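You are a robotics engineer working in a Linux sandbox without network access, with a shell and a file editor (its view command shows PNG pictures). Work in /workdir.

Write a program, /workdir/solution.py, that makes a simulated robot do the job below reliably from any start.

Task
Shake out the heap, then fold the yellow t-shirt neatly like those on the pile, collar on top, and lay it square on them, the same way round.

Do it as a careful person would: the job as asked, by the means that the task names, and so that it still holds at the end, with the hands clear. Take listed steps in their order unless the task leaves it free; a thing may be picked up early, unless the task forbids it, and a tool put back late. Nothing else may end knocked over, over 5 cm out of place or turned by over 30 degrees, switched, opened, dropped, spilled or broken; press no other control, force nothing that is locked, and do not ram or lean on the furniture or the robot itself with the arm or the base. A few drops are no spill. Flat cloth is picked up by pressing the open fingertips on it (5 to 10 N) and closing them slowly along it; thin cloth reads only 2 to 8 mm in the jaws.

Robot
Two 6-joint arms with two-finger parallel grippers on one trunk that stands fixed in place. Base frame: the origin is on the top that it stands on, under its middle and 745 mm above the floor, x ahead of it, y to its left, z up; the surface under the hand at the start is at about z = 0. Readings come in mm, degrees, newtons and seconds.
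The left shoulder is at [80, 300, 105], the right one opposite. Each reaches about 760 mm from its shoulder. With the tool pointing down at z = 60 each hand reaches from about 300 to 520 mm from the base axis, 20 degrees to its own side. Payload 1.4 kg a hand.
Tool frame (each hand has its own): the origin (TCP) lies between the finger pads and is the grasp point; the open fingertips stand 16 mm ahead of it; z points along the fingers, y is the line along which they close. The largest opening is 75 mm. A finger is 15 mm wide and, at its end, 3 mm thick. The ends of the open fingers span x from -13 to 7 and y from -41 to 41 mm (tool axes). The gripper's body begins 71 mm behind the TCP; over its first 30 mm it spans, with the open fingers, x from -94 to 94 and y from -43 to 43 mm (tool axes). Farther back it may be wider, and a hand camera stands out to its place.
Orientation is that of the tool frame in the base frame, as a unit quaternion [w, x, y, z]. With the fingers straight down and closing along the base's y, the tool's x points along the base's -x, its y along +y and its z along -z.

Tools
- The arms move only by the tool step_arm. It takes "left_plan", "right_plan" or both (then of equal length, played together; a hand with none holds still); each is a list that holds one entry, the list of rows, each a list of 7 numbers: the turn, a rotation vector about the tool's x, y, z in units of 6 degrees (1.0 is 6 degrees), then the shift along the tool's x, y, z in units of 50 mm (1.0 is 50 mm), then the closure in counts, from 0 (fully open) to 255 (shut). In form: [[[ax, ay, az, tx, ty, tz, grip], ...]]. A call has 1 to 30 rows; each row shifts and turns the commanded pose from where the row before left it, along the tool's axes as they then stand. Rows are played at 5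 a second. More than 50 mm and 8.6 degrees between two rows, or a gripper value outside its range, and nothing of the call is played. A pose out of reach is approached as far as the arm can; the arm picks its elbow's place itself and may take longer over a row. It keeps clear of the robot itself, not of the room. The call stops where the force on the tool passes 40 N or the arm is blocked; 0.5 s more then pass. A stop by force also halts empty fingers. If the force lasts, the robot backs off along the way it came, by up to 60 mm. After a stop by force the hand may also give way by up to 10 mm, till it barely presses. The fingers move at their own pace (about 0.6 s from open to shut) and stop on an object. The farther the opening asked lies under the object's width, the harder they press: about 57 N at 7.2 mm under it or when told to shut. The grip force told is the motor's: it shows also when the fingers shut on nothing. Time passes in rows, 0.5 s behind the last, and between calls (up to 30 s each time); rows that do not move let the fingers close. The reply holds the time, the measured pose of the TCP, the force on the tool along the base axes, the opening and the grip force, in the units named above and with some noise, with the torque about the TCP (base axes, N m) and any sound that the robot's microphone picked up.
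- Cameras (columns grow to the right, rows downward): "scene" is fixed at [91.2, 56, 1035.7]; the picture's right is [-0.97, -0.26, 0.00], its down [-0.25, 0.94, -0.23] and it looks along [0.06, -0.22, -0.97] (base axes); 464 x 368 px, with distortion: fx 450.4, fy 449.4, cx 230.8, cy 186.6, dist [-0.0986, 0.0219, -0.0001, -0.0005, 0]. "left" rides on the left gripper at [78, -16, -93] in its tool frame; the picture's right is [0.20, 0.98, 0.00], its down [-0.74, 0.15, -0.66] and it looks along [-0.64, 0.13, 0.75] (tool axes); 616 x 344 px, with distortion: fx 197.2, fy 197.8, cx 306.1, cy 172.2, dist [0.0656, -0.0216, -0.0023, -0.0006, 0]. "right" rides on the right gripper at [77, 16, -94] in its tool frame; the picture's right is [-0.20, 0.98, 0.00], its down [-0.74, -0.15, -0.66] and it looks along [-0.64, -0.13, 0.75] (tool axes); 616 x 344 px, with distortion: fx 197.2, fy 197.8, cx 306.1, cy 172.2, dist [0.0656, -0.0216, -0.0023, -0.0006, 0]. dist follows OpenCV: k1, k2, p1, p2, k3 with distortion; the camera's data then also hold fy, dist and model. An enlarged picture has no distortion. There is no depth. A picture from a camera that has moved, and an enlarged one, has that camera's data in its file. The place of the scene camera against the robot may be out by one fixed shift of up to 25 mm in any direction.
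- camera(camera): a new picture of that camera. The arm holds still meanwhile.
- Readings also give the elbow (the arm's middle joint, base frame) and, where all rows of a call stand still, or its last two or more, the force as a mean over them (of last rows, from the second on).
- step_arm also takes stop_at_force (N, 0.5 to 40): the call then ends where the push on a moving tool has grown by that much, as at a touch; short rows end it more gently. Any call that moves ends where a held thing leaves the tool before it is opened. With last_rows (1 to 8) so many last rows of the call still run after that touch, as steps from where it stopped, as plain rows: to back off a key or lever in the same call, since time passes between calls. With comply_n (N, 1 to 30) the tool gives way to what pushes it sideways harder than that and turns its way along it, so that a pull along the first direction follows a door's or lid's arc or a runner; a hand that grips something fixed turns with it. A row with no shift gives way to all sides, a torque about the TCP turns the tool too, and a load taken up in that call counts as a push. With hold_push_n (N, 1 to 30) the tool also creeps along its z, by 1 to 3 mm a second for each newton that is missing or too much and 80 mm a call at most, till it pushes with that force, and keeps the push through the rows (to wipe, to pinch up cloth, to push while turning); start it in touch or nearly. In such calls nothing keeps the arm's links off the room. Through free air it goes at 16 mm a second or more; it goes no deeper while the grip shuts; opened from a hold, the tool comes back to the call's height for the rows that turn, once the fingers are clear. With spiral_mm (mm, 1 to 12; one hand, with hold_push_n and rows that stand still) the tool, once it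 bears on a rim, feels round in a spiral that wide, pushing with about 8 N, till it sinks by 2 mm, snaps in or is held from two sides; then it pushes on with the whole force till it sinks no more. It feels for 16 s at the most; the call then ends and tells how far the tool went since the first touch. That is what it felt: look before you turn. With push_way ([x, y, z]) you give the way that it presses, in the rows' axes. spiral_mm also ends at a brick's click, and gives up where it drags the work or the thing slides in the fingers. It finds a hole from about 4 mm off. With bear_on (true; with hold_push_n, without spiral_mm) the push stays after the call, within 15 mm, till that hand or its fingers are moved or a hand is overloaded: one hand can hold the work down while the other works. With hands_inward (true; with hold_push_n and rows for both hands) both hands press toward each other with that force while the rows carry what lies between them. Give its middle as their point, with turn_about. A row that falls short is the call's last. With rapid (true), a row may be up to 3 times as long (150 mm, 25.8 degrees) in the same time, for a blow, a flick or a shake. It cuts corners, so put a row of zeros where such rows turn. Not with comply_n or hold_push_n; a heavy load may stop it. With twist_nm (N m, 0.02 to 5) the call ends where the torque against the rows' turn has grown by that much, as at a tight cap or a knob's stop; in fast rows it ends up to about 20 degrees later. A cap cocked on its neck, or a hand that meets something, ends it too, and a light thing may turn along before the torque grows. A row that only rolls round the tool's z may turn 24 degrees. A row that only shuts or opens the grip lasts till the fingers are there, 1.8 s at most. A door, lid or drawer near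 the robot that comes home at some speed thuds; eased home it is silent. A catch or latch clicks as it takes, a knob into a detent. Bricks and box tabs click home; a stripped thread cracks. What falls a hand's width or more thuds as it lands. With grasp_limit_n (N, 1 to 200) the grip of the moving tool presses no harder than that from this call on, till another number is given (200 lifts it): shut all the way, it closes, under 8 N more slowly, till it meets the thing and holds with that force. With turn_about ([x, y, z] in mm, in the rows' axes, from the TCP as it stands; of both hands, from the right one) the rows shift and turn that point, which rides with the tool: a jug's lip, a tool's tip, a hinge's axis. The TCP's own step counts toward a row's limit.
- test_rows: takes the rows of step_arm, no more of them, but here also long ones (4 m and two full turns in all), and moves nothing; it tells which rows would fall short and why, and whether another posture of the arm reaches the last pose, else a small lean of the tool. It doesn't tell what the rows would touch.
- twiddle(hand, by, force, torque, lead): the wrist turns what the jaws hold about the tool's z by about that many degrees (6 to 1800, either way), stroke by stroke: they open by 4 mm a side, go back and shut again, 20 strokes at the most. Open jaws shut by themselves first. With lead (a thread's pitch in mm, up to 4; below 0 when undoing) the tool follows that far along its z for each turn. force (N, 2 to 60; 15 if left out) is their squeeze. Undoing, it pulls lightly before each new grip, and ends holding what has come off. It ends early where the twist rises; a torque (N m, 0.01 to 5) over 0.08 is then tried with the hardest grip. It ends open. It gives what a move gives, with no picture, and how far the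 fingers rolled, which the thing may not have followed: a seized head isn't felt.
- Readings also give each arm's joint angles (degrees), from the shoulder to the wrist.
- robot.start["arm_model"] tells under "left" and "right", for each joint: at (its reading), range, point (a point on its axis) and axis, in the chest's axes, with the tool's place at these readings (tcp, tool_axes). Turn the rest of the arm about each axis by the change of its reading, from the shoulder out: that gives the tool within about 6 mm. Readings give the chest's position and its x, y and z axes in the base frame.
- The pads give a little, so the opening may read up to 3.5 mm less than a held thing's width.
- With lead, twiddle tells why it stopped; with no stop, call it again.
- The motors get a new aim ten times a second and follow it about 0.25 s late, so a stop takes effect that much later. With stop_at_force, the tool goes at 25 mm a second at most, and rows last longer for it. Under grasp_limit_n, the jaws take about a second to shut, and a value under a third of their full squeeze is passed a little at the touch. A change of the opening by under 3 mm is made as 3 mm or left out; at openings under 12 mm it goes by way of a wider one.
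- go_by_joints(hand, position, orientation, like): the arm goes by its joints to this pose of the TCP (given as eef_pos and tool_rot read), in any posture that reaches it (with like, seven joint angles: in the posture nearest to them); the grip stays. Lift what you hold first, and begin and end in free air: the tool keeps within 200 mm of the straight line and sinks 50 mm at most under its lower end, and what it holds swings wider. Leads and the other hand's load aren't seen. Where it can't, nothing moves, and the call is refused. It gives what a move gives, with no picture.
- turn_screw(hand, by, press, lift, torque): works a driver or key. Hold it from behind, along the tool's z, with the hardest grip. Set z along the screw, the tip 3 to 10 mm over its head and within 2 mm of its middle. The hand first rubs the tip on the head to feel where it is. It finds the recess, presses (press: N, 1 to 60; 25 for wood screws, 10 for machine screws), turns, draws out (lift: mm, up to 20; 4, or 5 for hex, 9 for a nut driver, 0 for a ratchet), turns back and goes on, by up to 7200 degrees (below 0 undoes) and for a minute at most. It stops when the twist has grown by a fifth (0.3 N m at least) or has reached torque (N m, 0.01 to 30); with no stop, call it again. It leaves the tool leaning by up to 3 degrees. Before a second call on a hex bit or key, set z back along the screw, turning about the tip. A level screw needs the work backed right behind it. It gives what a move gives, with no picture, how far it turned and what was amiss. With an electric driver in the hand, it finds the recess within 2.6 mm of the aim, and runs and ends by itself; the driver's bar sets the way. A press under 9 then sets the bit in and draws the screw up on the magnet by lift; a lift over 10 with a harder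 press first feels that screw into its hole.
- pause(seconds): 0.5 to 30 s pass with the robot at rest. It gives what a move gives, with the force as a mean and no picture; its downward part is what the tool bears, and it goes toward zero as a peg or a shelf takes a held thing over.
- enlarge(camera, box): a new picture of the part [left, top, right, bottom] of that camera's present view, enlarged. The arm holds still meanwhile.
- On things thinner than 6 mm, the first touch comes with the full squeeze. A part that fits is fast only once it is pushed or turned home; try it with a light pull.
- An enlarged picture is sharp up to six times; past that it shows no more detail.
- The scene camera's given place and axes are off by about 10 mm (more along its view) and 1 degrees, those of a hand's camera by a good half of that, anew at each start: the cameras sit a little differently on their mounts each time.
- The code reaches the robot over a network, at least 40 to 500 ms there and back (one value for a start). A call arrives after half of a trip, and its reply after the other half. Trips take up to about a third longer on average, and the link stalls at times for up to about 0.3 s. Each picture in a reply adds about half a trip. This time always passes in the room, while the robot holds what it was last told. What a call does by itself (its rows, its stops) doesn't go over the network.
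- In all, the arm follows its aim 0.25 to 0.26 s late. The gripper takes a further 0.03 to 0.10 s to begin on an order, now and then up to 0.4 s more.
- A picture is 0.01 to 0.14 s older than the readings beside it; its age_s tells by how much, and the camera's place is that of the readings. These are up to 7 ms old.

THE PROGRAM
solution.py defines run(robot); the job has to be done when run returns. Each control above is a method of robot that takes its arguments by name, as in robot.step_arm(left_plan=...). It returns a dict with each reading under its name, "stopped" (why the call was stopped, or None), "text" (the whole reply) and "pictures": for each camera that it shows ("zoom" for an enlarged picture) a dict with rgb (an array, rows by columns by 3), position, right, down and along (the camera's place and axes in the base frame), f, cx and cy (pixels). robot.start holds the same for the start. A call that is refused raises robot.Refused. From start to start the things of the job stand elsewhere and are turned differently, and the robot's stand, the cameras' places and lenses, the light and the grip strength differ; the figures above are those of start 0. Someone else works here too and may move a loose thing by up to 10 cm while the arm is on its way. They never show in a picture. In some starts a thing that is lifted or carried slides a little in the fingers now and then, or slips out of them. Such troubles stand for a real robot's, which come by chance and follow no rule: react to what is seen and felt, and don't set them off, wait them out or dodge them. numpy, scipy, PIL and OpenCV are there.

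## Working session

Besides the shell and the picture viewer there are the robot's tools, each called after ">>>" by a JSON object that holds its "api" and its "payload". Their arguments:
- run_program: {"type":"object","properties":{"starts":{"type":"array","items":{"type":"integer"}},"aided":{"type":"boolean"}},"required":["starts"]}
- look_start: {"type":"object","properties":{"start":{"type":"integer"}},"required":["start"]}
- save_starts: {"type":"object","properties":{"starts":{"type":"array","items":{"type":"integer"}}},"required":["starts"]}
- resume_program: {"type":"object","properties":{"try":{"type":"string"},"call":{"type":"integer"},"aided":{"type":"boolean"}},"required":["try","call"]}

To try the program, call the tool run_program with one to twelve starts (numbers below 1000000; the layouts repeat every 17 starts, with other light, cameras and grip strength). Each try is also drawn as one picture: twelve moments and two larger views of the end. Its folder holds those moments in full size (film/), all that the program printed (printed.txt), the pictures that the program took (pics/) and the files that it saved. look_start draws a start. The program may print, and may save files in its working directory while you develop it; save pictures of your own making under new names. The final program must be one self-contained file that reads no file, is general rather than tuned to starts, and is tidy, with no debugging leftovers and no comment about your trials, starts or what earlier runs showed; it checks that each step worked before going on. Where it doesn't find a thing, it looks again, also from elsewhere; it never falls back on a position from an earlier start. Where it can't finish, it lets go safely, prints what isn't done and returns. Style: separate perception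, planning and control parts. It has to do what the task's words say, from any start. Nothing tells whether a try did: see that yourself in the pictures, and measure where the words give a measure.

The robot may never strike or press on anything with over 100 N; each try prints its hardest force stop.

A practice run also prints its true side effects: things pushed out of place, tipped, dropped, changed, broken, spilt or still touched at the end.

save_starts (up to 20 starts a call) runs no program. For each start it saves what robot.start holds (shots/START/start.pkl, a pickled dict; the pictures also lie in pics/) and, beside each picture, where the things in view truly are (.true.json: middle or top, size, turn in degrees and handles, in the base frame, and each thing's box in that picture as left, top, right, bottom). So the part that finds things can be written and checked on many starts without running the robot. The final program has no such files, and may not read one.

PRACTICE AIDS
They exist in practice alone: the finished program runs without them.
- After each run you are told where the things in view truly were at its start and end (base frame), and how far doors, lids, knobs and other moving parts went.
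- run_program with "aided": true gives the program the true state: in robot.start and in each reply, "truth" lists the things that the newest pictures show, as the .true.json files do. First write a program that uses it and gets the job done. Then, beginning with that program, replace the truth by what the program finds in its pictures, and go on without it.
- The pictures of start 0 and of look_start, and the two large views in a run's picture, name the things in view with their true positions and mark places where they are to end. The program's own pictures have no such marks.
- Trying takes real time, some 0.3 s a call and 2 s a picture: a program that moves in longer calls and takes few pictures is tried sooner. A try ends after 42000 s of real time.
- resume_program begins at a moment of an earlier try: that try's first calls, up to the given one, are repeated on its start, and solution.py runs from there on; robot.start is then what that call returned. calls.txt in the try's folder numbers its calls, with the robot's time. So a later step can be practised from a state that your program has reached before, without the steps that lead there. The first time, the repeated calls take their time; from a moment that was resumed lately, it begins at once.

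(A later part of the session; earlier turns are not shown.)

```bash
cd /workdir; sed -n 270,318p src/i_plans.py; cat src/e_arms.py src/f_station.py
```

```text
    for hands in itertools.permutations(SIDE, len(moves)):
        grips, courses = (dict(zip(hands, part)) for part in zip(*moves))
        for found in pinches(cell, now, grips):
            for cost, closed in found[:21:20]:
                choices = {hand: landings(cell, hand, grips[hand], closed[hand], courses[hand]) for hand in hands}
                options += [(cost + more, grips, courses, closed, end) for more, end in cell.matches(choices, now)[:1]]
    for cost, grips, courses, closed, end in sorted(options, key=lambda option: option[0])[:4]:
        keys = {hand: along_course(hand, closed[hand], end[hand], courses[hand]) for hand in grips}
        paths = cell.rows({**now, **closed}, keys, [-1], pace, 15)
        cell.last_cost = cost  # DEV
        if paths:
            yield grips, closed, paths, courses


# =============================================================================
# Planning: holding the shirt up and laying it out
# =============================================================================

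HANG_HEIGHT = 455.0


class Lay(NamedTuple):
    """How cloth that hangs `length` from the hands is laid out; y and slant count towards the pile's side."""
    length: float
    x: float
    y: float
    stroke: float
    slant: float = 0.0
    shakes: int = 0
    sweep: float = 50.0
    pace: float = 55.0
    widest: float = 0.0


BY_CUFFS = Lay(280, 220, 20, stroke=120, shakes=2, pace=70, widest=490)
BY_HEM = Lay(400, 175, 0, stroke=170, slant=5.0)
BY_FLANK = Lay(330, 200, 10, stroke=170)
BY_FOLD_LINE = Lay(222, 243, 8, stroke=150, sweep=180)
BY_FOLD = Lay(200, 248, 10, stroke=170, sweep=190)


def holding(hand, xy, z, spin, under_shelf):
    """A pose for holding cloth: the higher and farther out it is, the more the tool leans."""
    heading, radius = bearing(xy - foot(hand)), np.linalg.norm(xy - foot(hand))
    lean = np.interp(z, [0, 140, 330, 460], [np.interp(radius, [160, 280, 520, 650], [-12, 16, 16, 45]), 45, 85, 100])
    if under_shelf:
        heading = np.interp(z, [200, 400], [heading, SIDE[hand] * np.interp(xy[1] * SIDE[hand], [-50, 120], [-15, 20])])
    roll = np.interp(z, [100, 350], [100, 70 if under_shelf else 103])
    return on_tips([*xy, z, heading + np.clip(spin - heading, -roll, roll), *(lean * direction(heading))])
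from c_reach import *
# =============================================================================
# Control: the arms
# =============================================================================


class Arms:
    """Keeps the commanded poses of both hands and plays planned paths."""

    def __init__(self, robot):
        self.robot = robot
        self.cell = Cell()
        self.reading = robot.start
        self.aim = {hand: self.read(hand) for hand in SIDE}
        self.now = {hand: self.true_pose(hand, self.aim[hand], 0.0) for hand in SIDE}
        self.opening = {hand: OPEN for hand in SIDE}
        self.way_back = {}

    def read(self, hand):
        """The TCP and the tool's axes as the motors tell them."""
        return (np.array(self.reading[hand + "_eef_pos"]),
                Rotation.from_quat(self.reading[hand + "_tool_rot"], scalar_first=True).as_matrix())

    def true_pose(self, hand, tool, near_spin):
        return pose_from_axes(*offset_tool(hand, *tool, self.cell.offsets[hand]), near_spin)

    def measured(self, hand):
        return self.true_pose(hand, self.read(hand), self.now[hand][3])

    def set_offsets(self, offsets):
        self.cell.offsets = offsets
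        self.now = {hand: self.true_pose(hand, self.aim[hand], self.now[hand][3]) for hand in SIDE}

    def gap(self, hand):
        return self.reading[hand + "_finger_gap"]

    def holds(self, hand):
        return self.opening[hand] == 0 and self.gap(hand) >= EMPTY_GAP

    def force(self, hand):
        return np.array(self.reading[hand + "_contact_force"])

    def move(self, keys, pace=70.0, firm=(), opening=None, turn_pace=20.0, **options):
        """Moves the hands through their key poses, `pace` mm a row."""
        paths = self.cell.rows(self.now, keys, firm, pace, turn_pace)
        if paths is None:
            raise NoWay(f"no clear path for the {' and '.join(keys)} hand")
        self.play(paths, opening, **options)

    def play(self, paths, opening=None, **options):
        """Plays paths that begin at the present poses; `opening` gives a hand one opening, or one a row."""
        count = len(next(iter(paths.values()))) - 1
        gaps = {hand: np.broadcast_to((opening or {}).get(hand, self.opening[hand]), count) for hand in paths}
        done, restarts, holding = 0, 0, list(filter(self.holds, paths))
        while done < count:
            part = {hand: np.vstack([self.now[hand], path[done + 1:done + 25]]) for hand, path in paths.items()}
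            played, trouble = self.send(part, {hand: gaps[hand][done:done + 24] for hand in paths}, options)
            done += played
            self.way_back = {hand: np.vstack([self.now[hand], path[max(done - 1, 0)::-1]]) for hand, path in paths.items()}
            if any(self.opening[hand] == 0 and not self.holds(hand) for hand in holding):
                raise Slipped("the shirt slipped from the fingers")
            if trouble and "left the tool" in trouble and restarts < 5:
                restarts += 1
            elif trouble and "stop_at_force" in options:
                return
            elif trouble and "out of reach" in trouble and restarts < 5:
                restarts, done = restarts + 1, done + 1
            elif trouble:
                if "blocked" in trouble:
                    self.send({hand: path[:3] for hand, path in self.way_back.items()},
                              {hand: np.full(2, self.opening[hand]) for hand in paths}, {})
                raise (Bumped if "force" in trouble or "blocked" in trouble else Setback)(trouble)

    def send(self, paths, gaps, options):
        """One call of step_arm: gives the number of rows that were played in full, and what cut it short."""
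        cuts = np.ceil(spacing(paths, 140.0, 18.0) * 0.8 + 1e-6)
        for path in paths.values():
            turns = Rotation.from_matrix(tool_axes(path))
            cuts = np.maximum.reduce([cuts, np.ceil(np.degrees((turns[:-1].inv() * turns[1:]).magnitude()) / 23.5),
                                      np.ceil(np.linalg.norm(np.diff(path[:, :3], axis=0), axis=1) / 140.0)])
        cuts = cuts[np.cumsum(cuts) <= 30]
        ticks = np.interp(np.arange(cuts.sum() + 1), np.r_[0, np.cumsum(cuts)], np.arange(len(cuts) + 1))
        rows, aims = {}, {}
        for hand, path in paths.items():
            path = resample(path, ticks)
            points, axes = offset_tool(hand, path[:, :3], tool_axes(path), -self.cell.offsets[hand])
            points[0], axes[0] = self.aim[hand]
            aims[hand], turns = (points[-1], axes[-1]), Rotation.from_matrix(axes)
            rows[hand] = np.c_[(turns[:-1].inv() * turns[1:]).as_rotvec(degrees=True) / 6.0,
                               turns[:-1].inv().apply(np.diff(points, axis=0)) / 50.0,
                               np.round(255 * (1 - np.clip(gaps[hand][ticks[:-1].astype(int)] / OPEN, 0, 1)))]
        every = np.vstack(list(rows.values()))
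        if np.linalg.norm(every[:, :3], axis=1).max() > 1.42 or np.linalg.norm(every[:, 3:6], axis=1).max() > 0.99:
            options = dict(options, rapid=True)
        self.reading = self.robot.step_arm(**{hand + "_plan": [part.tolist()] for hand, part in rows.items()}, **options)
        short = [line for line in self.reading["text"].splitlines() if "out of reach" in line]
        trouble = self.reading["stopped"] or (short[0] if short else None)
        played = len(cuts)
        if trouble:
            row = re.search(r"row (\d+)", trouble)
            played = int(ticks[min(int(row.group(1)), len(ticks) - 1) - 1]) if row else played - 1
        for hand, path in paths.items():
            self.aim[hand] = self.read(hand) if trouble else aims[hand]
            self.now[hand] = self.measured(hand) if trouble else path[played].copy()
            self.opening[hand] = float(gaps[hand][min(played, len(cuts) - 1)])
        return played, trouble

    def grip(self, opening, **options):
        self.play({hand: np.tile(self.now[hand], (2, 1)) for hand in opening}, opening, **options)

    def settle(self, hand):
        """Sets the robot's aim to the pose kept here, from which it has crept while pushing."""
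        tcp, axes = self.aim[hand]
        try:
            self.reading = self.robot.go_by_joints(
                hand=hand, position=tcp.tolist(), orientation=Rotation.from_matrix(axes).as_quat(scalar_first=True).tolist(),
                like=self.reading[hand + "_joint angles"])
        except self.robot.Refused as refusal:
            self.robot.note('refused', refusal)  # DEV
            self.aim[hand] = (self.read(hand)[0], axes)
            self.now[hand] = self.true_pose(hand, self.aim[hand], self.now[hand][3])
from d_calib import *
from e_arms import *
from i_plans import *
# =============================================================================
# Control: looking and calibrating
# =============================================================================

GLANCES = ((380, 320, 90, 40), (360, 310, 105, 45), (380, 280, 45, 20))
SPOTS = ((385, 250, None), (370, 250, -90), (460, 240, 0), (470, 180, None), (430, 110, 80), (480, -40, -40),
         (320, -130, 30), (270, 30, -20), (380, 20, -90))


class Station:
    """The robot's senses and its basic moves."""

    def __init__(self, robot):
        self.robot = robot
        self.arms = Arms(robot)
        self.cell = self.arms.cell
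        self.calibration = Calibration(View(robot.start["pictures"]["scene"]))

    def travel(self, targets, height=130.0, opening=None):
        """Brings empty hands to new poses over the top of what lies on the table."""
        for more in (0.0, 60.0):
            legs = self.cell.route(self.arms.now, targets, height + more)
            if legs is None:
                break
            with contextlib.suppress(Bumped):
                for paths in legs:
                    self.arms.play(paths, opening)
                return
        raise NoWay(f"no clear path for the {' and '.join(targets)} hand")

    def rise(self, hands, height=60.0):
        """Moves the hands straight up, or down if the height is below 0, as far as there is room."""
        for share in (1.0, 0.6, 0.3):
            with contextlib.suppress(NoWay):
                return self.arms.move({hand: [self.arms.now[hand] + share * height * UP] for hand in hands}, pace=20.0)

    def park(self, hands=tuple(SIDE)):
        away = {hand: park_pose(hand) for hand in hands if abs(self.arms.now[hand] - park_pose(hand)).max() > 25}
        if away:
            self.travel(away)

    def stand_clear(self, hand):
        """Takes both hands away from the pile while it stands before this one."""
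        self.travel({hand: pose([300, 480 * SIDE[hand]], 170, 40 * SIDE[hand], 20), OTHER[hand]: park_pose(OTHER[hand])}, 170)

    def withdraw(self):
        self.travel({hand: park_pose(hand) + 100 * (side == self.cell.open_side) * UP for hand, side in SIDE.items()}, 170,
                    dict.fromkeys(SIDE, OPEN))

    def other_arm(self, hand):
        return self.cell.obstacle(OTHER[hand], self.arms.now[OTHER[hand]])

    def picture(self, camera):
        return self.robot.camera(camera=camera)["pictures"][camera]

    def scene(self):
        return self.calibration.scene_view(self.picture("scene"))

    def zoom(self, scene, middle, scale):
        half = scene.size / scale / 2
        middle = np.clip(middle, half, scene.size - half)
        box = [int(round(v)) for v in (*(middle - half), *(middle + half))]
        return self.calibration.scene_view(self.robot.enlarge(camera="scene", box=box)["pictures"]["zoom"])

    def hand_view(self, hand):
        return self.calibration.hand_view(self.picture(hand), hand, self.arms.read(hand), self.arms.gap(hand))

    def view_from_above(self, hand, point, radius=PILE_RADIUS):
        for target in viewing_poses(self.cell, hand, point, radius, self.other_arm(hand)):
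            with contextlib.suppress(NoWay):
                self.travel({hand: target}, 190, {hand: 0.0})
                return self.hand_view(hand)
        raise NoWay("the hand's camera cannot get over what it should see")

    def scene_map(self, colour, z, scale=3.2):
        """The level z, from the scene picture and enlarged tiles of the shirt of that colour."""
        scene = self.scene()
        pixels = scene.pixels(at_height(Cloth([TableMap([scene], z)], colour).outline, z))
        low, high = np.maximum(pixels.min(0) - 6, 0), np.minimum(pixels.max(0) + 6, scene.size)
        counts = np.ceil((high - low) / (scene.size / scale - 3)).astype(int)
        tiles = [self.zoom(scene, low + (high - low) * (np.array(tile) + 0.5) / counts, scale) for tile in np.ndindex(*counts)]
        return TableMap([scene, *tiles], z)

    def look(self, z=4.0):
        """The yellow shirt on the table; a hand's camera shows what the scene camera's view cuts off."""
        self.park()
        maps = [self.scene_map(yellow, z)]
        cloth = Cloth(maps)
        for _ in range(2):
            cut = cloth.outline[largest_patch(~lookup(cloth.seen, cloth.outline))]
            if len(cut) < 25:
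                break
            point = cut.mean(0) + 30 * unit(cut.mean(0) - cloth.centre)
            hand = "left" if point[1] + 100 * self.cell.open_side > 0 else "right"
            with contextlib.suppress(NoWay):
                maps.append(TableMap([self.view_from_above(hand, point, 70.0)], z))
                cloth = Cloth(maps)
                self.park()
        return cloth

    def look_at_pile(self, hand, place, colour, z):
        """The top shirt of the pile near a place; that hand's camera shows what the scene camera cannot."""
        maps, rim = [], place + PILE_RADIUS * direction(np.arange(0, 360, 30)).T
        if abs(place[1]) < 380:
            with contextlib.suppress(Setback):
                self.stand_clear(hand)
                maps.append(self.scene_map(colour, z))
        if not maps or not lookup(maps[0].seen, rim).all():
            maps.append(TableMap([self.view_from_above(hand, place)], z))
        return Cloth(maps, colour)

    def spot_pile(self):
        """Glances to both sides with the hand cameras; gives the hand on the pile's side and about where the pile is."""
        for x, y, spin, way in GLANCES:
            self.travel({hand: np.array([x, y * side, 150, spin * side, *(60 * direction(way * side))])
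                         for hand, side in SIDE.items()})
            found = {hand: patch_in(View(self.picture(hand)), pink, PILE_TOP + 20) for hand in SIDE}
            self.robot.note('spotted', found)  # DEV
            hand = max(found, key=lambda hand: found[hand][0])
            if found[hand][0] > 3000:
                way = found[hand][1] - foot(hand)
                return hand, foot(hand) + np.clip(np.linalg.norm(way), 300, 400) * unit(way)
        raise Setback("the pile is nowhere to be seen")

    def touch_table(self, hand):
        """Lowers the shut fingers until they meet the table."""
        above = self.arms.now[hand] - (tips_of(self.arms.now[hand])[2] - 34) * UP
        if self.arms.now[hand][2] > above[2] + 10:
            self.arms.move({hand: [above]}, pace=20.0, firm=[0])
        self.arms.play({hand: above - np.linspace(0, tips_of(above)[2] + 16, 12)[:, None] * UP}, stop_at_force=6)
        tcp, axes = self.arms.read(hand)
        if self.arms.reading["stopped"] and tcp[2] + FINGERTIP * axes[2, 2] < 30:
            self.calibration.add_touch(hand, (tcp, axes))

    def sight_fingertips(self, hand, scene):
        tool, tip = self.arms.read(hand), tips_of(self.arms.now[hand])
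        if scene.shows(tip, 4):
            zoom = self.zoom(scene, scene.pixels(tip), 4.5)
            pixel = find_fingertips(zoom, *tool)
            if pixel is not None:
                self.calibration.add_sighting(hand, tool, zoom.rays(pixel)[0])

    def calibrate(self, pile):
        """Shows the fingertips to the scene camera and touches the table with them, clear of shirt and pile."""
        self.park()
        scene = self.scene()
        cloth = Cloth([TableMap([scene])])
        for hand, side in SIDE.items():
            for x, y, way in SPOTS:
                spot = np.array([x, y * side])
                bare = lookup(cloth.inside, spot) < -85
                tip = np.array([*spot, (36.0 if way is None else 70.0) if bare else 150.0])
                if way is None:
                    target = on_tips(pose(spot, tip[2], bearing(spot - foot(hand)), 6.0)) if bare else None
                else:
                    target = showing_pose(self.cell, hand, tip, way * side, scene.position, self.other_arm(hand))
                if target is None:
                    continue
                balls = self.cell.obstacle(hand, target)[0]
                over = np.maximum(lookup(cloth.inside, balls) + 30, PILE_RADIUS - np.linalg.norm(balls[:, :2] - pile, axis=1))
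                if bare and ((balls[:, 2] - BALL_RADII < 100) & (over + BALL_RADII > 0))[:-1].any():
                    bare, target = False, target + (150.0 - tip[2]) * UP
                with contextlib.suppress(Setback):
                    self.travel({hand: target}, opening={hand: 0.0})
                    if way is not None:
                        self.sight_fingertips(hand, scene)
                    if bare:
                        self.touch_table(hand)
            self.park([hand])
        self.calibration.fit()
        self.arms.set_offsets(self.calibration.offsets)

    def survey(self, cloth, frame, count):
        """Betters the calibration by looking at the shirt's flat edge with the hands' cameras."""
        points, outward = flat_edge(cloth, frame)
        if len(points) < 25:
            return
        shots = {hand: [] for hand in SIDE}
        for hand in SIDE:
            for target in survey_poses(self.cell, hand, self.arms.now, points, outward, count):
                with contextlib.suppress(NoWay):
                    self.travel({hand: target}, 90, {hand: OPEN})
                    shots[hand].append((self.arms.read(hand), self.picture(hand)))
            self.park([hand])
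        self.calibration.add_survey(shots, points, outward)
        self.arms.set_offsets(self.calibration.offsets)
        self.robot.keep('state', self.cell.offsets, self.calibration.values)  # DEV
        self.robot.note('survey', [len(e) for e in self.calibration.evidence.values()], self.calibration.values * Calibration.SPREAD)  # DEV
```

```bash
cd /workdir; cat src/c_reach.py; cat src/dev.py src/resume.py src/t1x.py; cat tmp/sol_ret.py
```

```text
from g_shirt import *
# =============================================================================
# Planning: the arms' reach and paths
# =============================================================================
# A pose is (x, y, z, spin, lean_x, lean_y): the tool points down, is spun about the
# vertical, and is then leant so that the fingers point towards (lean_x, lean_y).

UPPER_ARM, FOREARM, FOREARM_OFFSET, WRIST_LINK = 264.0, 245.0, 60.0, 74.0
TOOL_LENGTH, TOOL_OFFSET, FINGERTIP, OPEN, EMPTY_GAP = 166.3, 44.0, 16.0, 75.0, 0.4
SHOULDER_HEIGHT, SHOULDER_OFFSET = 105.0, 20.0
JOINT_LIMITS = np.array([[-140.0, -60.0, 0.0, -85.5, -78.0, -115.0], [140.0, 115.0, 170.0, 85.5, 78.0, 115.0]])
UP = np.array([0.0, 0.0, 1.0, 0.0, 0.0, 0.0])
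LEAN_STEP = 6.0
LEANS = np.stack(np.meshgrid(*[np.arange(-120.0, 121.0, LEAN_STEP)] * 2, indexing="ij"), -1)


def foot(hand):
    return np.array([60.0, 300.0 * SIDE[hand]])


def pose(xy, z, spin, tilt=0.0):
    """A pose whose fingers close along a level line, tilted about that line."""
    return np.array([xy[0], xy[1], z, spin, *(tilt * direction(spin))])


def tool_axes(poses):
    poses = np.asarray(poses, float)
    flat = poses.reshape(-1, 6)
    spin = np.radians(flat[:, 3])
    down = np.zeros((len(flat), 3, 3))
    down[:, 0, 0], down[:, 1, 0] = -np.cos(spin), -np.sin(spin)
    down[:, 0, 1], down[:, 1, 1] = -np.sin(spin), np.cos(spin)
    down[:, 2, 2] = -1.0
    lean = Rotation.from_rotvec(np.c_[flat[:, 5], -flat[:, 4], np.zeros(len(flat))], degrees=True)
    return (lean.as_matrix() @ down).reshape(poses.shape[:-1] + (3, 3))


def on_tips(poses):
    """The poses moved back so that the fingertips, not the TCP, are at their points."""
    poses = np.array(poses, float)
    axes = tool_axes(poses)
    poses[..., :3] -= FINGERTIP * axes[..., 2]
    poses[..., 2] += 5.5 * abs(axes[..., 2, 0])
    return poses


def tips_of(poses):
    return poses[..., :3] + FINGERTIP * tool_axes(poses)[..., 2]


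def stroked(poses, shift, cant):
    """The poses with their fingertips shifted along the line of closing, and canted farther that way."""
    line, poses = direction(poses[..., 3] + 90).T, poses.copy()
    poses[..., :2] += (shift - FINGERTIP * np.radians(cant)) * line
    poses[..., 4:] += cant * line
    return poses


def obliquity(skew):
    """How much longer a stroke has to be that is turned by that angle."""
    return 1 / np.maximum(abs(np.cos(np.radians(skew))), 0.75)


def pose_from_axes(position, axes, near_spin):
    lean = unit(axes[:2, 2]) * np.degrees(np.arccos(np.clip(-axes[2, 2], -1, 1)))
    down = Rotation.from_rotvec([-lean[1], lean[0], 0.0], degrees=True).as_matrix() @ axes
    return np.array([*position, near_spin + wrap(bearing(-down[:2, 0]) - near_spin), *lean])


def dot(a, b):
    return np.einsum("...i,...i", a, b)


def arm_plane(swing):
    """The level directions along and across the arm, and a function for the directions in its plane."""
    out = np.stack([np.cos(swing), np.sin(swing), np.zeros_like(swing)], -1)
    across = np.stack([-out[..., 1], out[..., 0], out[..., 2]], -1)
    return out, across, lambda angle: np.sin(angle)[..., None] * out + np.cos(angle)[..., None] * UP[:3]


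def joint_angles(hand, tcp, axes):
    """Inverse kinematics: the six joint angles in radians, and the room left to full stretch and to the arm's axis."""
    x, y, z = axes[..., 0], axes[..., 1], axes[..., 2]
    rel = tcp - TOOL_OFFSET * x - TOOL_LENGTH * z - [*foot(hand), SHOULDER_HEIGHT]
    swing = np.arctan2(rel[..., 1], rel[..., 0])
    out, across, ray = arm_plane(swing)
    pitch = np.arctan2(-z[..., 2], dot(z, out))
    radius = np.hypot(rel[..., 0], rel[..., 1])
    r, h = radius - SHOULDER_OFFSET - WRIST_LINK * np.cos(pitch), rel[..., 2] + WRIST_LINK * np.sin(pitch)
    span, fore = np.hypot(r, h), np.hypot(FOREARM, FOREARM_OFFSET)
    bend = np.arccos(np.clip((span**2 - UPPER_ARM**2 - fore**2) / (2 * UPPER_ARM * fore), -1, 1))
    shoulder = np.arctan2(r, h) - np.arctan2(fore * np.sin(bend), UPPER_ARM + fore * np.cos(bend))
    elbow = bend + np.arctan2(FOREARM_OFFSET, FOREARM)
    back = ray(pitch)
    angles = [swing, shoulder, elbow, pitch - shoulder - elbow + np.pi / 2, np.arcsin(np.clip(dot(z, across), -1, 1)),
              np.arctan2(dot(y, back), -dot(x, back))]
    return np.stack(angles, -1), np.minimum((UPPER_ARM + fore - 5 - span) / 2, (radius - 70) / 4)


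def linkage(hand, angles):
    """Forward kinematics: the TCP, the tool's axes, and the centres of balls that cover the arm."""
    swing, shoulder, elbow, nod, yaw, roll = np.moveaxis(angles, -1, 0)
    out, across, ray = arm_plane(swing)
    base = np.array([*foot(hand), SHOULDER_HEIGHT])
    joint = base + SHOULDER_OFFSET * out + UPPER_ARM * ray(shoulder)
    along, ahead, back = ray(shoulder + elbow), ray(shoulder + elbow + nod), ray(shoulder + elbow + nod - np.pi / 2)
    bar = joint + FOREARM_OFFSET * ray(shoulder + elbow - np.pi / 2)
    wrist = bar + FOREARM * along + WRIST_LINK * ahead
    yaw, roll = yaw[..., None], roll[..., None]
    z, aside = np.cos(yaw) * ahead + np.sin(yaw) * across, np.cos(yaw) * across - np.sin(yaw) * ahead
    x, y = np.sin(roll) * aside - np.cos(roll) * back, np.cos(roll) * aside + np.sin(roll) * back
    tcp = wrist + TOOL_OFFSET * x + TOOL_LENGTH * z
    balls = [joint, bar + 54 * along, bar + 140 * along, bar + FOREARM * along, wrist + 65 * back, wrist,
             tcp - TOOL_OFFSET * x - 100 * z, tcp + 78 * x - 16 * SIDE[hand] * y - 93 * z, tcp - 20 * x - 45 * z,
             (base + joint) / 2]
    return tcp, np.stack([x, y, z], -1), np.stack(balls, -2)


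def offset_tool(hand, tcp, axes, offsets):
    """Where the tool is when each joint is turned on by its offset."""
    angles = joint_angles(hand, tcp, axes)[0]
    moved, turned_axes, _ = linkage(hand, angles + offsets)
    return tcp + moved - linkage(hand, angles)[0], turned_axes


BALL_RADII = np.array([57.0, 50.0, 42.0, 48.0, 44.0, 40.0, 58.0, 30.0, 38.0, 48.0])
ARM_GAP = 22.0
HAND_BALLS, HAND_RADII, CAMERA_BALL = slice(6, 9), np.array([60.0, 30.0, 55.0]), 7


def resample(path, ticks):
    return np.stack([np.interp(ticks, np.arange(len(path)), column) for column in path.T], 1)


class Cell:
    """The space that the arms keep to: off the wall ahead, the mast, and the wall and shelf at the sides."""
    FRONT, BACK, FLANK = 630.0, -170.0, 425.0
    EAVES, HEADROOM = 188.0, np.array([400.0, 377.0, 370.0, 364.0, 356.0, 356.0, 340.0, 372.0, 360.0, 400.0])

    def __init__(self):
        self.open_side, self.pile = 0.0, None
        self.offsets = {hand: np.zeros(6) for hand in SIDE}

    def clearance(self, hand, balls):
        x, y, z = balls[..., 0], balls[..., 1], balls[..., 2]
        aside = np.where(y * self.open_side > 0, 0.0, abs(y)) + BALL_RADII
        room = np.minimum.reduce([
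            self.FRONT - x - BALL_RADII, x - BALL_RADII - self.BACK, self.FLANK - aside,
            np.maximum(self.EAVES - aside, self.HEADROOM - z), np.hypot(x, y) - BALL_RADII - 35.0, z - BALL_RADII + 8.0])
        if self.pile:
            beside = np.maximum(abs(self.pile.local(balls[..., :2]) - FOLDED_MIDDLE) - FOLDED_SIZE / 2, 0)
            room = np.minimum(room, np.hypot(np.linalg.norm(beside, axis=-1), np.maximum(z - PILE_TOP, 0)) - BALL_RADII + 4.0)
        grip = balls[..., HAND_BALLS, :]
        x, y, z = grip[..., 0], grip[..., 1], grip[..., 2]
        base = np.array([*foot(hand), 105.0])
        upper = balls[..., :1, :] - base
        share = np.clip(((grip - base) * upper).sum(-1) / (upper**2).sum(-1), 0, 1)
        beyond_plate = np.maximum(abs(np.stack([x, abs(y), z], -1) - [60.0, 300.0, 0.0]) - [36.0, 100.0, 20.0], 0)
        own = np.minimum.reduce([
            np.linalg.norm(grip - base - share[..., None] * upper, axis=-1) - 72.0,
            np.hypot(np.hypot(x - 60.0, abs(y) - 300.0), np.maximum(z - 105.0, 0)) - 76.0,
            np.linalg.norm(beyond_plate, axis=-1) - 38.0,
            np.hypot(np.maximum(np.hypot(x, y) - 55.0, 0), np.maximum(z - 30.0, 0)) - 35.0]) - HAND_RADII
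        return np.minimum(room.min(-1), own.min(-1))

    def strain(self, hand, poses, other=None):
        """0 where a pose is comfortable, 1 at the edge of what is allowed, and more beyond it."""
        angles, room = joint_angles(hand, poses[..., :3], tool_axes(poses))
        motors = np.degrees(angles - self.offsets[hand])
        room = np.minimum(room, np.minimum(motors - JOINT_LIMITS[0], JOINT_LIMITS[1] - motors).min(-1))
        balls = linkage(hand, angles)[2]
        gap = self.clearance(hand, balls)
        if other is not None:
            centres, radii = other
            square = ((balls**2).sum(-1)[..., None] + (centres**2).sum(-1)[..., None, :]
                      - 2 * balls @ np.swapaxes(centres, -1, -2))
            between = np.sqrt(np.maximum(square, 0)) - BALL_RADII[:, None] - radii
            gap = np.minimum(gap, between.min((-1, -2)) - ARM_GAP)
        return np.maximum(np.maximum(1 - room / 5.0, 1 - gap / 10.0), 0.0)

    @staticmethod
    def obstacle(hand, poses):
        return linkage(hand, joint_angles(hand, poses[..., :3], tool_axes(poses))[0])[2], BALL_RADII

    def choices(self, hand, tip, spin, slack=(0, 0), cants=(0.0,), lean=(0.0, 0.0), stroke=(0.0, 0.0)):
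        """Poses with the fingertips at a point that can also make a stroke along the line of closing.

        Gives pairs of poses, before and after that, and their costs, cheapest first. A cant raises one of the fingers.
        """
        heading = bearing(tip[:2] - foot(hand))
        spins, tilt, cant = np.reshape(np.meshgrid(spin + np.arange(min(slack), max(slack) + 1, 9), range(-52, 45, 8), cants), (3, -1))
        leans = tilt * direction(spins) + cant * direction(spins + 90)
        poses = on_tips(np.c_[np.tile(tip, (len(spins), 1)), spins, leans.T])
        pairs = np.stack([poses, stroked(poses, stroke[0] * obliquity(spins - spin)[:, None], stroke[1]) - 4 * UP], 1)
        strain = self.strain(hand, pairs).max(1)
        cost = (4 * strain**2 + 1.5 * np.minimum(self.strain(hand, pairs[:, 1] + 70 * UP), 1) + ((spins - spin) / 27)**2
                + ((poses[:, 4:] - lean)**2).sum(1) / 40**2 + ((spins - heading) / 110)**2)
        order = [k for k in np.argsort(cost) if strain[k] < 0.85 and abs(spins[k] - heading) < 160]
        return pairs[order], cost[order]

    def gaps(self, lefts, rights):
        """The gap between the arms for each pose of the left hand with each pose of the right one."""
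        others = self.obstacle("right", rights)[0].reshape(-1, 3)
        return np.array([(cdist(balls, others).reshape(len(balls), len(rights), -1) - BALL_RADII[:, None, None] - BALL_RADII)
                         .min((0, 2)) for balls in self.obstacle("left", lefts)[0]])

    def matches(self, choices, now):
        """Ways to pick one pose for each hand with the arms clear of each other, as (cost, poses), cheapest first."""
        both = {hand: choices.get(hand, (np.tile(now[hand], (1, 2, 1)), np.zeros(1))) for hand in SIDE}
        (lefts, left_cost), (rights, right_cost) = both.values()
        if not len(lefts) or not len(rights):
            return []
        gap = np.minimum(*(self.gaps(lefts[:, k], rights[:, k]) for k in (0, 1)))
        cost = np.where(gap > ARM_GAP + 3, left_cost[:, None] + right_cost + np.maximum(2.5 - gap / 20, 0), np.inf)
        best = zip(*np.unravel_index(np.argsort(cost, axis=None)[:40], cost.shape))
        return [(cost[i, j], {hand: both[hand][0][k, 0] for hand, k in zip(SIDE, (i, j)) if hand in choices})
                for i, j in best if np.isfinite(cost[i, j])]

    def lean_path(self, hand, path, firm, other):
        """Leans the tool along a path as little as is needed; `firm` marks poses to be kept as they are."""
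        if self.strain(hand, path, other).max() < 0.7:
            return path
        shape = LEANS.shape[:2]
        effort = (LEANS**2).sum(-1) / 900.0
        steps = [(i, j) for i in (-1, 0, 1) for j in (-1, 0, 1)]
        pinned = np.flatnonzero(firm)
        total, trace = np.zeros(shape), []
        for k, p in enumerate(path):
            trial = np.broadcast_to(p, shape + (6,)).copy()
            trial[..., 4:] += LEANS
            usable = abs(LEANS).max(-1) <= LEAN_STEP * abs(pinned - k).min()
            usable &= (np.linalg.norm(trial[..., 4:], axis=-1) < 112) & (trial[..., 4:] @ unit(p[:2] - foot(hand)) > -45)
            usable |= effort == 0
            strain = self.strain(hand, trial[usable], (other[0][k], other[1]))
            cost = np.full(shape, 1e9)
            cost[usable] = effort[usable] + 10 * strain**2 + 300 * np.maximum(strain - 0.8, 0)
            padded = np.pad(total, 1, constant_values=1e12)
            options = np.stack([padded[1 + i:1 + i + shape[0], 1 + j:1 + j + shape[1]] + 1.0 * (i * i + j * j)
                                for i, j in steps])
            trace.append(options.argmin(0))
            total = cost + options.min(0)
        node, leans = np.unravel_index(total.argmin(), shape), []
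        for came in trace[::-1]:
            leans.append(LEANS[node])
            node = tuple(np.add(node, steps[came[node]]))
        rough, smooth = path.copy(), path.copy()
        rough[:, 4:] += leans[::-1]
        smooth[:, 4:] += ndimage.gaussian_filter1d(np.array(leans[::-1]), 1.2, axis=0, mode="nearest")
        fine = (self.strain(hand, smooth, other) < np.maximum(self.strain(hand, rough, other), 0.8)) & ~firm
        return np.where(fine[:, None], smooth, rough)

    def worst_strain(self, now, paths):
        """The highest strain on the paths, not counting a strain that they start with and ease."""
        worst = 0.0
        for hand, path in paths.items():
            strain = self.strain(hand, path, self.obstacle(OTHER[hand], paths.get(OTHER[hand], now[OTHER[hand]])))
            eased = np.flatnonzero(strain <= 0.9)
            worst = max(worst, strain[eased[0] if len(eased) else -1:].max(), 2 * (strain.max() - max(strain[0], 0.5)))
        return worst

    def plan(self, now, keys, firm_keys=(), step=16.0):
        """Fine paths through each moving hand's key poses, where the keys lie on them, and their worst strain."""
        keys = {hand: np.vstack([now[hand], *way]) for hand, way in keys.items()}
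        counts = np.ceil(np.maximum(spacing(keys, step, step / 2), 1e-3))
        marks = np.r_[0, np.cumsum(counts)].astype(int)
        ticks = np.arange(marks[-1] + 1)
        firm = np.isin(ticks, [0, *marks[1:][list(firm_keys)]])
        paths = {hand: np.tile(now[hand], (len(ticks), 1)) for hand in SIDE}
        for hand, way in keys.items():
            paths[hand] = resample(way, np.interp(ticks, marks, np.arange(len(marks))))
        order = sorted(keys, key=lambda hand: SIDE[hand] * self.open_side)
        for hand in order:
            other = paths[OTHER[hand]]
            first_of_two = len(order) == 2 and hand == order[0]
            obstacle = (other[:, None, :3], np.array([55.0])) if first_of_two else self.obstacle(OTHER[hand], other)
            paths[hand] = self.lean_path(hand, paths[hand], firm, obstacle)
        if len(order) == 2 and self.worst_strain(now, paths) > 1.0:
            for hand in order:
                paths[hand] = self.lean_path(hand, paths[hand], firm, self.obstacle(OTHER[hand], paths[OTHER[hand]]))
        paths = {hand: paths[hand] for hand in keys}
        return paths, marks, self.worst_strain(now, paths)

    def caution(self, now, paths):
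        """For each step of the paths, 0 where the arms are far apart, rising to 1 where they pass closely."""
        left, right = (self.obstacle(hand, paths.get(hand, now[hand][None]))[0] for hand in SIDE)
        gap = (np.linalg.norm(left[:, :, None] - right[:, None], axis=-1) - BALL_RADII[:, None] - BALL_RADII).min((1, 2))
        return np.interp(np.minimum(gap[1:], gap[:-1]), [ARM_GAP + 10, ARM_GAP + 45], [1, 0])

    def rows(self, now, keys, firm_keys, pace, turn_pace):
        """Clear paths with one pose a row, or None. `pace` is in mm a row: one value, or one for each key."""
        for step in (16.0, 7.0):
            paths, marks, strain = self.plan(now, keys, firm_keys, step)
            if strain <= 1.0:
                break
        else:
            return None
        least = self.caution(now, paths) * spacing(paths, 32.0, 10.0)
        for slowing in (1.0, 0.6, 0.35):
            ticks = [0.0]
            for first, last, speed in zip(marks, marks[1:], np.broadcast_to(pace, len(marks) - 1)):
                part = {hand: path[first:last + 1] for hand, path in paths.items()}
                length = np.r_[0, np.cumsum(np.maximum(spacing(part, speed, turn_pace), least[first:last]) + 1e-9)] / slowing
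                ticks += list(first + np.interp(np.linspace(0, length[-1], max(int(length[-1] + 0.95), 1) + 1)[1:],
                                                length, np.arange(len(length))))
            coarse = {hand: resample(path, ticks) for hand, path in paths.items()}
            between = {hand: resample(path, np.arange(0, len(path) - 0.9, 0.25)) for hand, path in coarse.items()}
            if self.worst_strain(now, between) <= 1.1:
                return coarse
        return paths

    def hop(self, now, targets, height, detour):
        keys = {}
        for hand, target in targets.items():
            first, last = (p + max(height - p[2], 0.0) * UP for p in (now[hand], target))
            middle = (first + last) / 2
            middle[:2] += detour * ([420.0, 130.0 * SIDE[hand]] - middle[:2])
            keys[hand] = [first, middle, last, target]
        fresh = [k for k in range(4) if k == 3 or (detour or k != 1) and any(
            abs(way[k] - (way[3] if k else now[hand])).max() > 1 for hand, way in keys.items())]
        return self.rows(now, {hand: [way[k] for k in fresh] for hand, way in keys.items()}, [-1], 85.0, 20.0)

    def route(self, now, targets, height):
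        """Legs that bring empty hands to their targets, together or one after the other, or None."""
        for level, detour in ((height, 0.0), (0.7 * height, 0.0), (height, 1.0), (0.7 * height, 0.7), (0.0, 0.0), (0.0, 0.7)):
            paths = self.hop(now, targets, level, detour)
            if paths is not None:
                return [paths]
        for hand in targets if len(targets) == 2 else ():
            first = self.route(now, {hand: targets[hand]}, height)
            second = first and self.route({**now, hand: targets[hand]}, {OTHER[hand]: targets[OTHER[hand]]}, height)
            if second:
                return first + second
        return None


def spacing(paths, pace, turn_pace):
    """How many rows each step of these simultaneous paths takes."""
    steps = np.array([np.diff(path, axis=0) for path in paths.values()])
    return np.maximum(np.linalg.norm(steps[..., :3], axis=-1) / pace,
                      np.linalg.norm(steps[..., 3:], axis=-1) / turn_pace).max(0)
import os,time,json,pickle,sys,traceback
import numpy as np
np.set_printoptions(precision=1,suppress=True,linewidth=220)
def start_no():
    import re
    return int(re.search(r'start(\d+)',os.getcwd()).group(1))
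class Log:
    """wraps robot: logs every call to log.txt"""
    def __init__(s,robot):
        s._r=robot; s.start=robot.start; s.Refused=robot.Refused; s.t0=time.time(); s.n=0; s.f=open('log.txt','w'); s.truth=robot.start.get('truth'); s.recs=open('recs.pkl','wb')
    def note(s,*a):
        print('#',*a,file=s.f,flush=True)
    def keep(s,*a):
        with open('keep.pkl','ab') as f: pickle.dump((s.n,)+a,f)
    def show(s,name,rgb,marks=(),lines=()):
        import cv2
        name=name or s.name
        im=np.ascontiguousarray(rgb[120:,420:1380][::-1,::-1,::-1]); cv2.imwrite(f'map_{s.n:03d}_{name}.png',im)
        with open('maps.pkl','ab') as f: pickle.dump((f'map_{s.n:03d}_{name}.png',marks,lines,s.truth),f)
    probing=False; name='x'; stage='0'
    def trace(s): s.note(traceback.format_exc())
    def job(s,J):
        import b_sight
        s.scene_probe=lambda name: s.show('p'+s.stage,b_sight.TableMap([J.station.scene()]).rgb); dry(J)
    def things(s): return things(s)
    def close_ups(s,J,name='above'):
        import cv2,j_job as j
        c=J.pile.place(j.FOLDED_MIDDLE); h=J.pile_hand
        try:
            v=J.station.view_from_above(h,c,125.); s.keep('view',name,v)
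            cv2.imwrite(f'probe_6_{name}.jpg',v.rgb[...,::-1]); name=='above' and J.station.stand_clear(h)
        except j.Setback: pass
    def probe(s,name,hands,scene=False):
        if not s.probing or s.stage=='1': return
        import cv2
        for h in hands:
            im=s.camera(camera=h)['pictures'][h]['rgb']; cv2.imwrite(f'probe_{s.stage}_{name}_{h}.jpg',im[...,::-1])
        if scene: s.scene_probe(name)
    def __getattr__(s,name):
        fn=getattr(s._r,name)
        def call(**kw):
            r=fn(**kw); s.n+=1
            o=f"{s.n} {name} real={time.time()-s.t0:.0f} t={r.get('time_s')} "+' '.join(f'{k}={len(v[0]) if k.endswith("plan") else v}' for k,v in kw.items())
            for h in ('left','right'):
                if h+'_plan' in kw and h+'_eef_pos' in r:
                    o+=f" | {h[0]} {np.round(r[h+'_eef_pos'],1).tolist()} F={np.round(r[h+'_contact_force']).astype(int).tolist()} gap={r[h+'_finger_gap']}"
            if r.get('stopped'): o+=' STOP '+r['stopped'][:90]
            ex=[l for l in r['text'].split('\n') if not l.startswith(('left_','right_','left joints','right joints','hardest','stops so','chest','time_s','taken','stopped')) and 'times' not in l]
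            if ex: o+=' TEXT '+'; '.join(ex)
            if r.get('truth') and r.get('pictures'):
                s.truth=r['truth']
                for t in r['truth']:
                    if 'yellow' in t['name']: o+=f" TRUE own={np.array(t['own_corners']).astype(int).tolist()} neck={np.array(t['neck']).astype(int).tolist()} open={t['lies_open']} top={t['top_z']}"
            print(o,file=s.f,flush=True)
            pickle.dump((s.n,name,kw,{k:v for k,v in r.items() if k!='pictures'}),s.recs); s.recs.flush()
            return r
        return call
    def shirt(s):
        return [t for t in s.truth if 'yellow' in t['name']][0]
def guarded(fn):
    def run(robot):
        r=Log(robot)
        try: fn(r)
        except Exception: r.note(traceback.format_exc())
        print(' '*2500)
    return run
def stream(f):
    f=open(f,'rb'); o=[]
    while True:
        try:o.append(pickle.load(f))
        except EOFError: return o
def dry(J):
    """in a dry run, the looks give a made-up shirt near the expected place"""
    if 'tmp' not in os.getcwd(): return
    sys.path.insert(0,'/workdir/tmp'); import lm,j_job as j
    rng=np.random.default_rng(start_no()); g=lm.side_of(start_no())
    t=[t for t in J.station.robot.start['truth'] if 'pink' in t['name']] or [dict(centre=[55,583],yaw=-104)]; home=j.Frame(np.array(t[0]['centre'][:2]),t[0]['yaw']+90,j.FOLDED_MIDDLE)
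    flips=[0]
    def jog(F,k=1): return j.Frame(F.place([200,0])+rng.normal(0,8*k,2),F.heading+rng.normal(0,2.5*k),[200,0])
    def locate(points,guess,*a):
        name=J.station.robot.name; J.shape=points; flips[0]+=name=='flank'
        J.station.park(); J.frame=jog(guess,.2 if a else 1); J.cloth=lm.synth(j.pattern() if name=='flank' else j.pattern(end=295) if points is j.SKIRT else points if np.ptp(points[:,0])<350 else j.pattern([k for k in (1,-1) if (points[:,1]*k).max()<120]),J.frame,name=='hem' and (g>0)^(flips[0]%2==1)); J.station.robot.note('located',name); J.fit=.95; return .95
    def see_top(place):
        abs(place[1])<380 and J.station.stand_clear(J.pile_hand); (abs(place[1])>380 or start_no()%2) and J.station.view_from_above(J.pile_hand,place); return lm.synth(j.FOLDED,jog(J.pile,.3) if J.pile else home,True)
    J.station.robot.scene_probe=lambda n:0; j.match=lambda c,p,guess,*a:(jog(guess,.4),.9); j.find_skirt=lambda c,f:f
    J.locate=locate; J.see_top=see_top; j.Cloth.has_left=lambda *a:False; j.Calibration.add_survey=lambda *a:0
    import f_station; j.patch_in=f_station.patch_in=lambda v,*a:(2e4*(v.position[1]*g>0),home.place(j.FOLDED_MIDDLE))
def things(robot):
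    return [(t['name'][7:10],*t['centre'][:2],t.get('yaw',t.get('top_z'))) for t in robot.truth or []]
import j_job
from j_job import *
from dev import *
def revive(robot,run,call,side):
    """a Job in the state of an earlier try"""
    robot.start=dict(robot.start); robot.start['pictures']=robot.camera(camera='scene')['pictures']
    J=Job(robot); robot.job(J); J.cell.open_side=side; J.pile_hand='left' if side>0 else 'right'
    st=[k for k in stream(f'/workdir/runs/{run}/keep.pkl') if k[1]=='state' and k[0]<=call][-1]
    J.station.calibration.adopt(st[3]); J.arms.set_offsets(J.station.calibration.offsets)
    for h in SIDE: J.arms.settle(h)
    return J
def true(robot):
    robot.camera(camera='scene'); T={t['name'][:8]:t for t in robot.truth}
    y,p,b=T['yellow t'],T['folded p'],T['shirt bo']
    return f"pink {p['centre'][:2]} {p['yaw']} board-p {np.subtract(b['centre'],p['centre'])[:2]} yellow-p {np.subtract(y['centre'],p['centre'])[:2]} neck-p {np.subtract(y['neck'],p['centre'])[:2]} own-p {(np.array(y['own_corners'])-p['centre'])[:,:2].astype(int).tolist()} top {y['top_z']}"
"""A/B harness for the last carry (development only)"""
from resume import *
sys.path.insert(0,'/workdir/tmp'); import lm,re,i_plans
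def restore(robot,run,call):
    s=int(run.split('start')[1]); d=f'/workdir/runs/{run}'; J=revive(robot,run,call,lm.side_of(s)); L=open(d+'/log.txt').read().split('\n')
    h=[l for l in L if l.startswith('# located half')][-1]; pl=[l for l in L if l.startswith('# pile [')][-1]
    num=lambda l:(np.array(l[l.index('[')+1:l.index(']')].split(),float),float(l.split(']')[1].split()[0]))
    J.frame,J.pile=Frame(*num(h)),Frame(*num(pl),FOLDED_MIDDLE); J.fit=1; J.shape=FOLDED
    J.cloth=Cloth([lm.load(d+'/'+[m for m in stream(d+'/maps.pkl') if m[0][8:-4]=='half'][-1][0])]); return J
def t1(robot,run,call,every=0):
    J=restore(robot,run,call); robot.stage,robot.name,robot.probing='5','half',False
    every and watch(J,robot,every)
    J.lay_on(); top=J.see_top(J.pile.place(FOLDED_MIDDLE)); robot.show('top',top.rgb,[],[top.outline,J.pile.place(PILED)])
    robot.note('margins',margins(top,J.pile),true(robot))
def watch(J,robot,every):
    """splits long held paths and logs the true corners"""
    play=J.arms.play
    def split(paths,*a,**k):
        n=len(next(iter(paths.values())))
        if n<18 or not all(map(J.arms.holds,paths)): return play(paths,*a,**k)
        for i in range(0,n-1,every):
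            play({h:p[i:i+every+1] for h,p in paths.items()},*a,**k)
            import cv2
            im=robot.camera(camera='scene')['pictures']['scene']['rgb']; cv2.imwrite(f'probe_w_{i:02d}.jpg',im[...,::-1])
            y=robot.shirt(); c=np.array(y['own_corners']+[y['neck']]); t={h:tips_of(J.arms.measured(h)) for h in SIDE}; m=(t['left']+t['right'])/2
            w=unit(t['left']-t['right']); n_=np.cross(w,[0,0,1])
            robot.note('W',i,m.round(),'span',round(np.linalg.norm(t['left']-t['right'])),'(along,out,z)',np.c_[(c-m)@w,(c-m)@n_,c[:,2]].round().astype(int).tolist())
    J.arms.play=split
import sys; sys.path.insert(0,'/workdir/src')
from resume import *
@guarded
def run(robot):
    J=revive(robot,'029_start143',360,1); robot.probing=True; robot.stage='7'
    J.pile=Frame([412.1,142.8],3.3,FOLDED_MIDDLE); J.home=Frame([151.7,676.9],21.6,FOLDED_MIDDLE); J.top=(yellow,PACKET_TOP)
    robot.note('T',true(robot))
    try: J.return_pile()
    finally: robot.note('T',true(robot))
```

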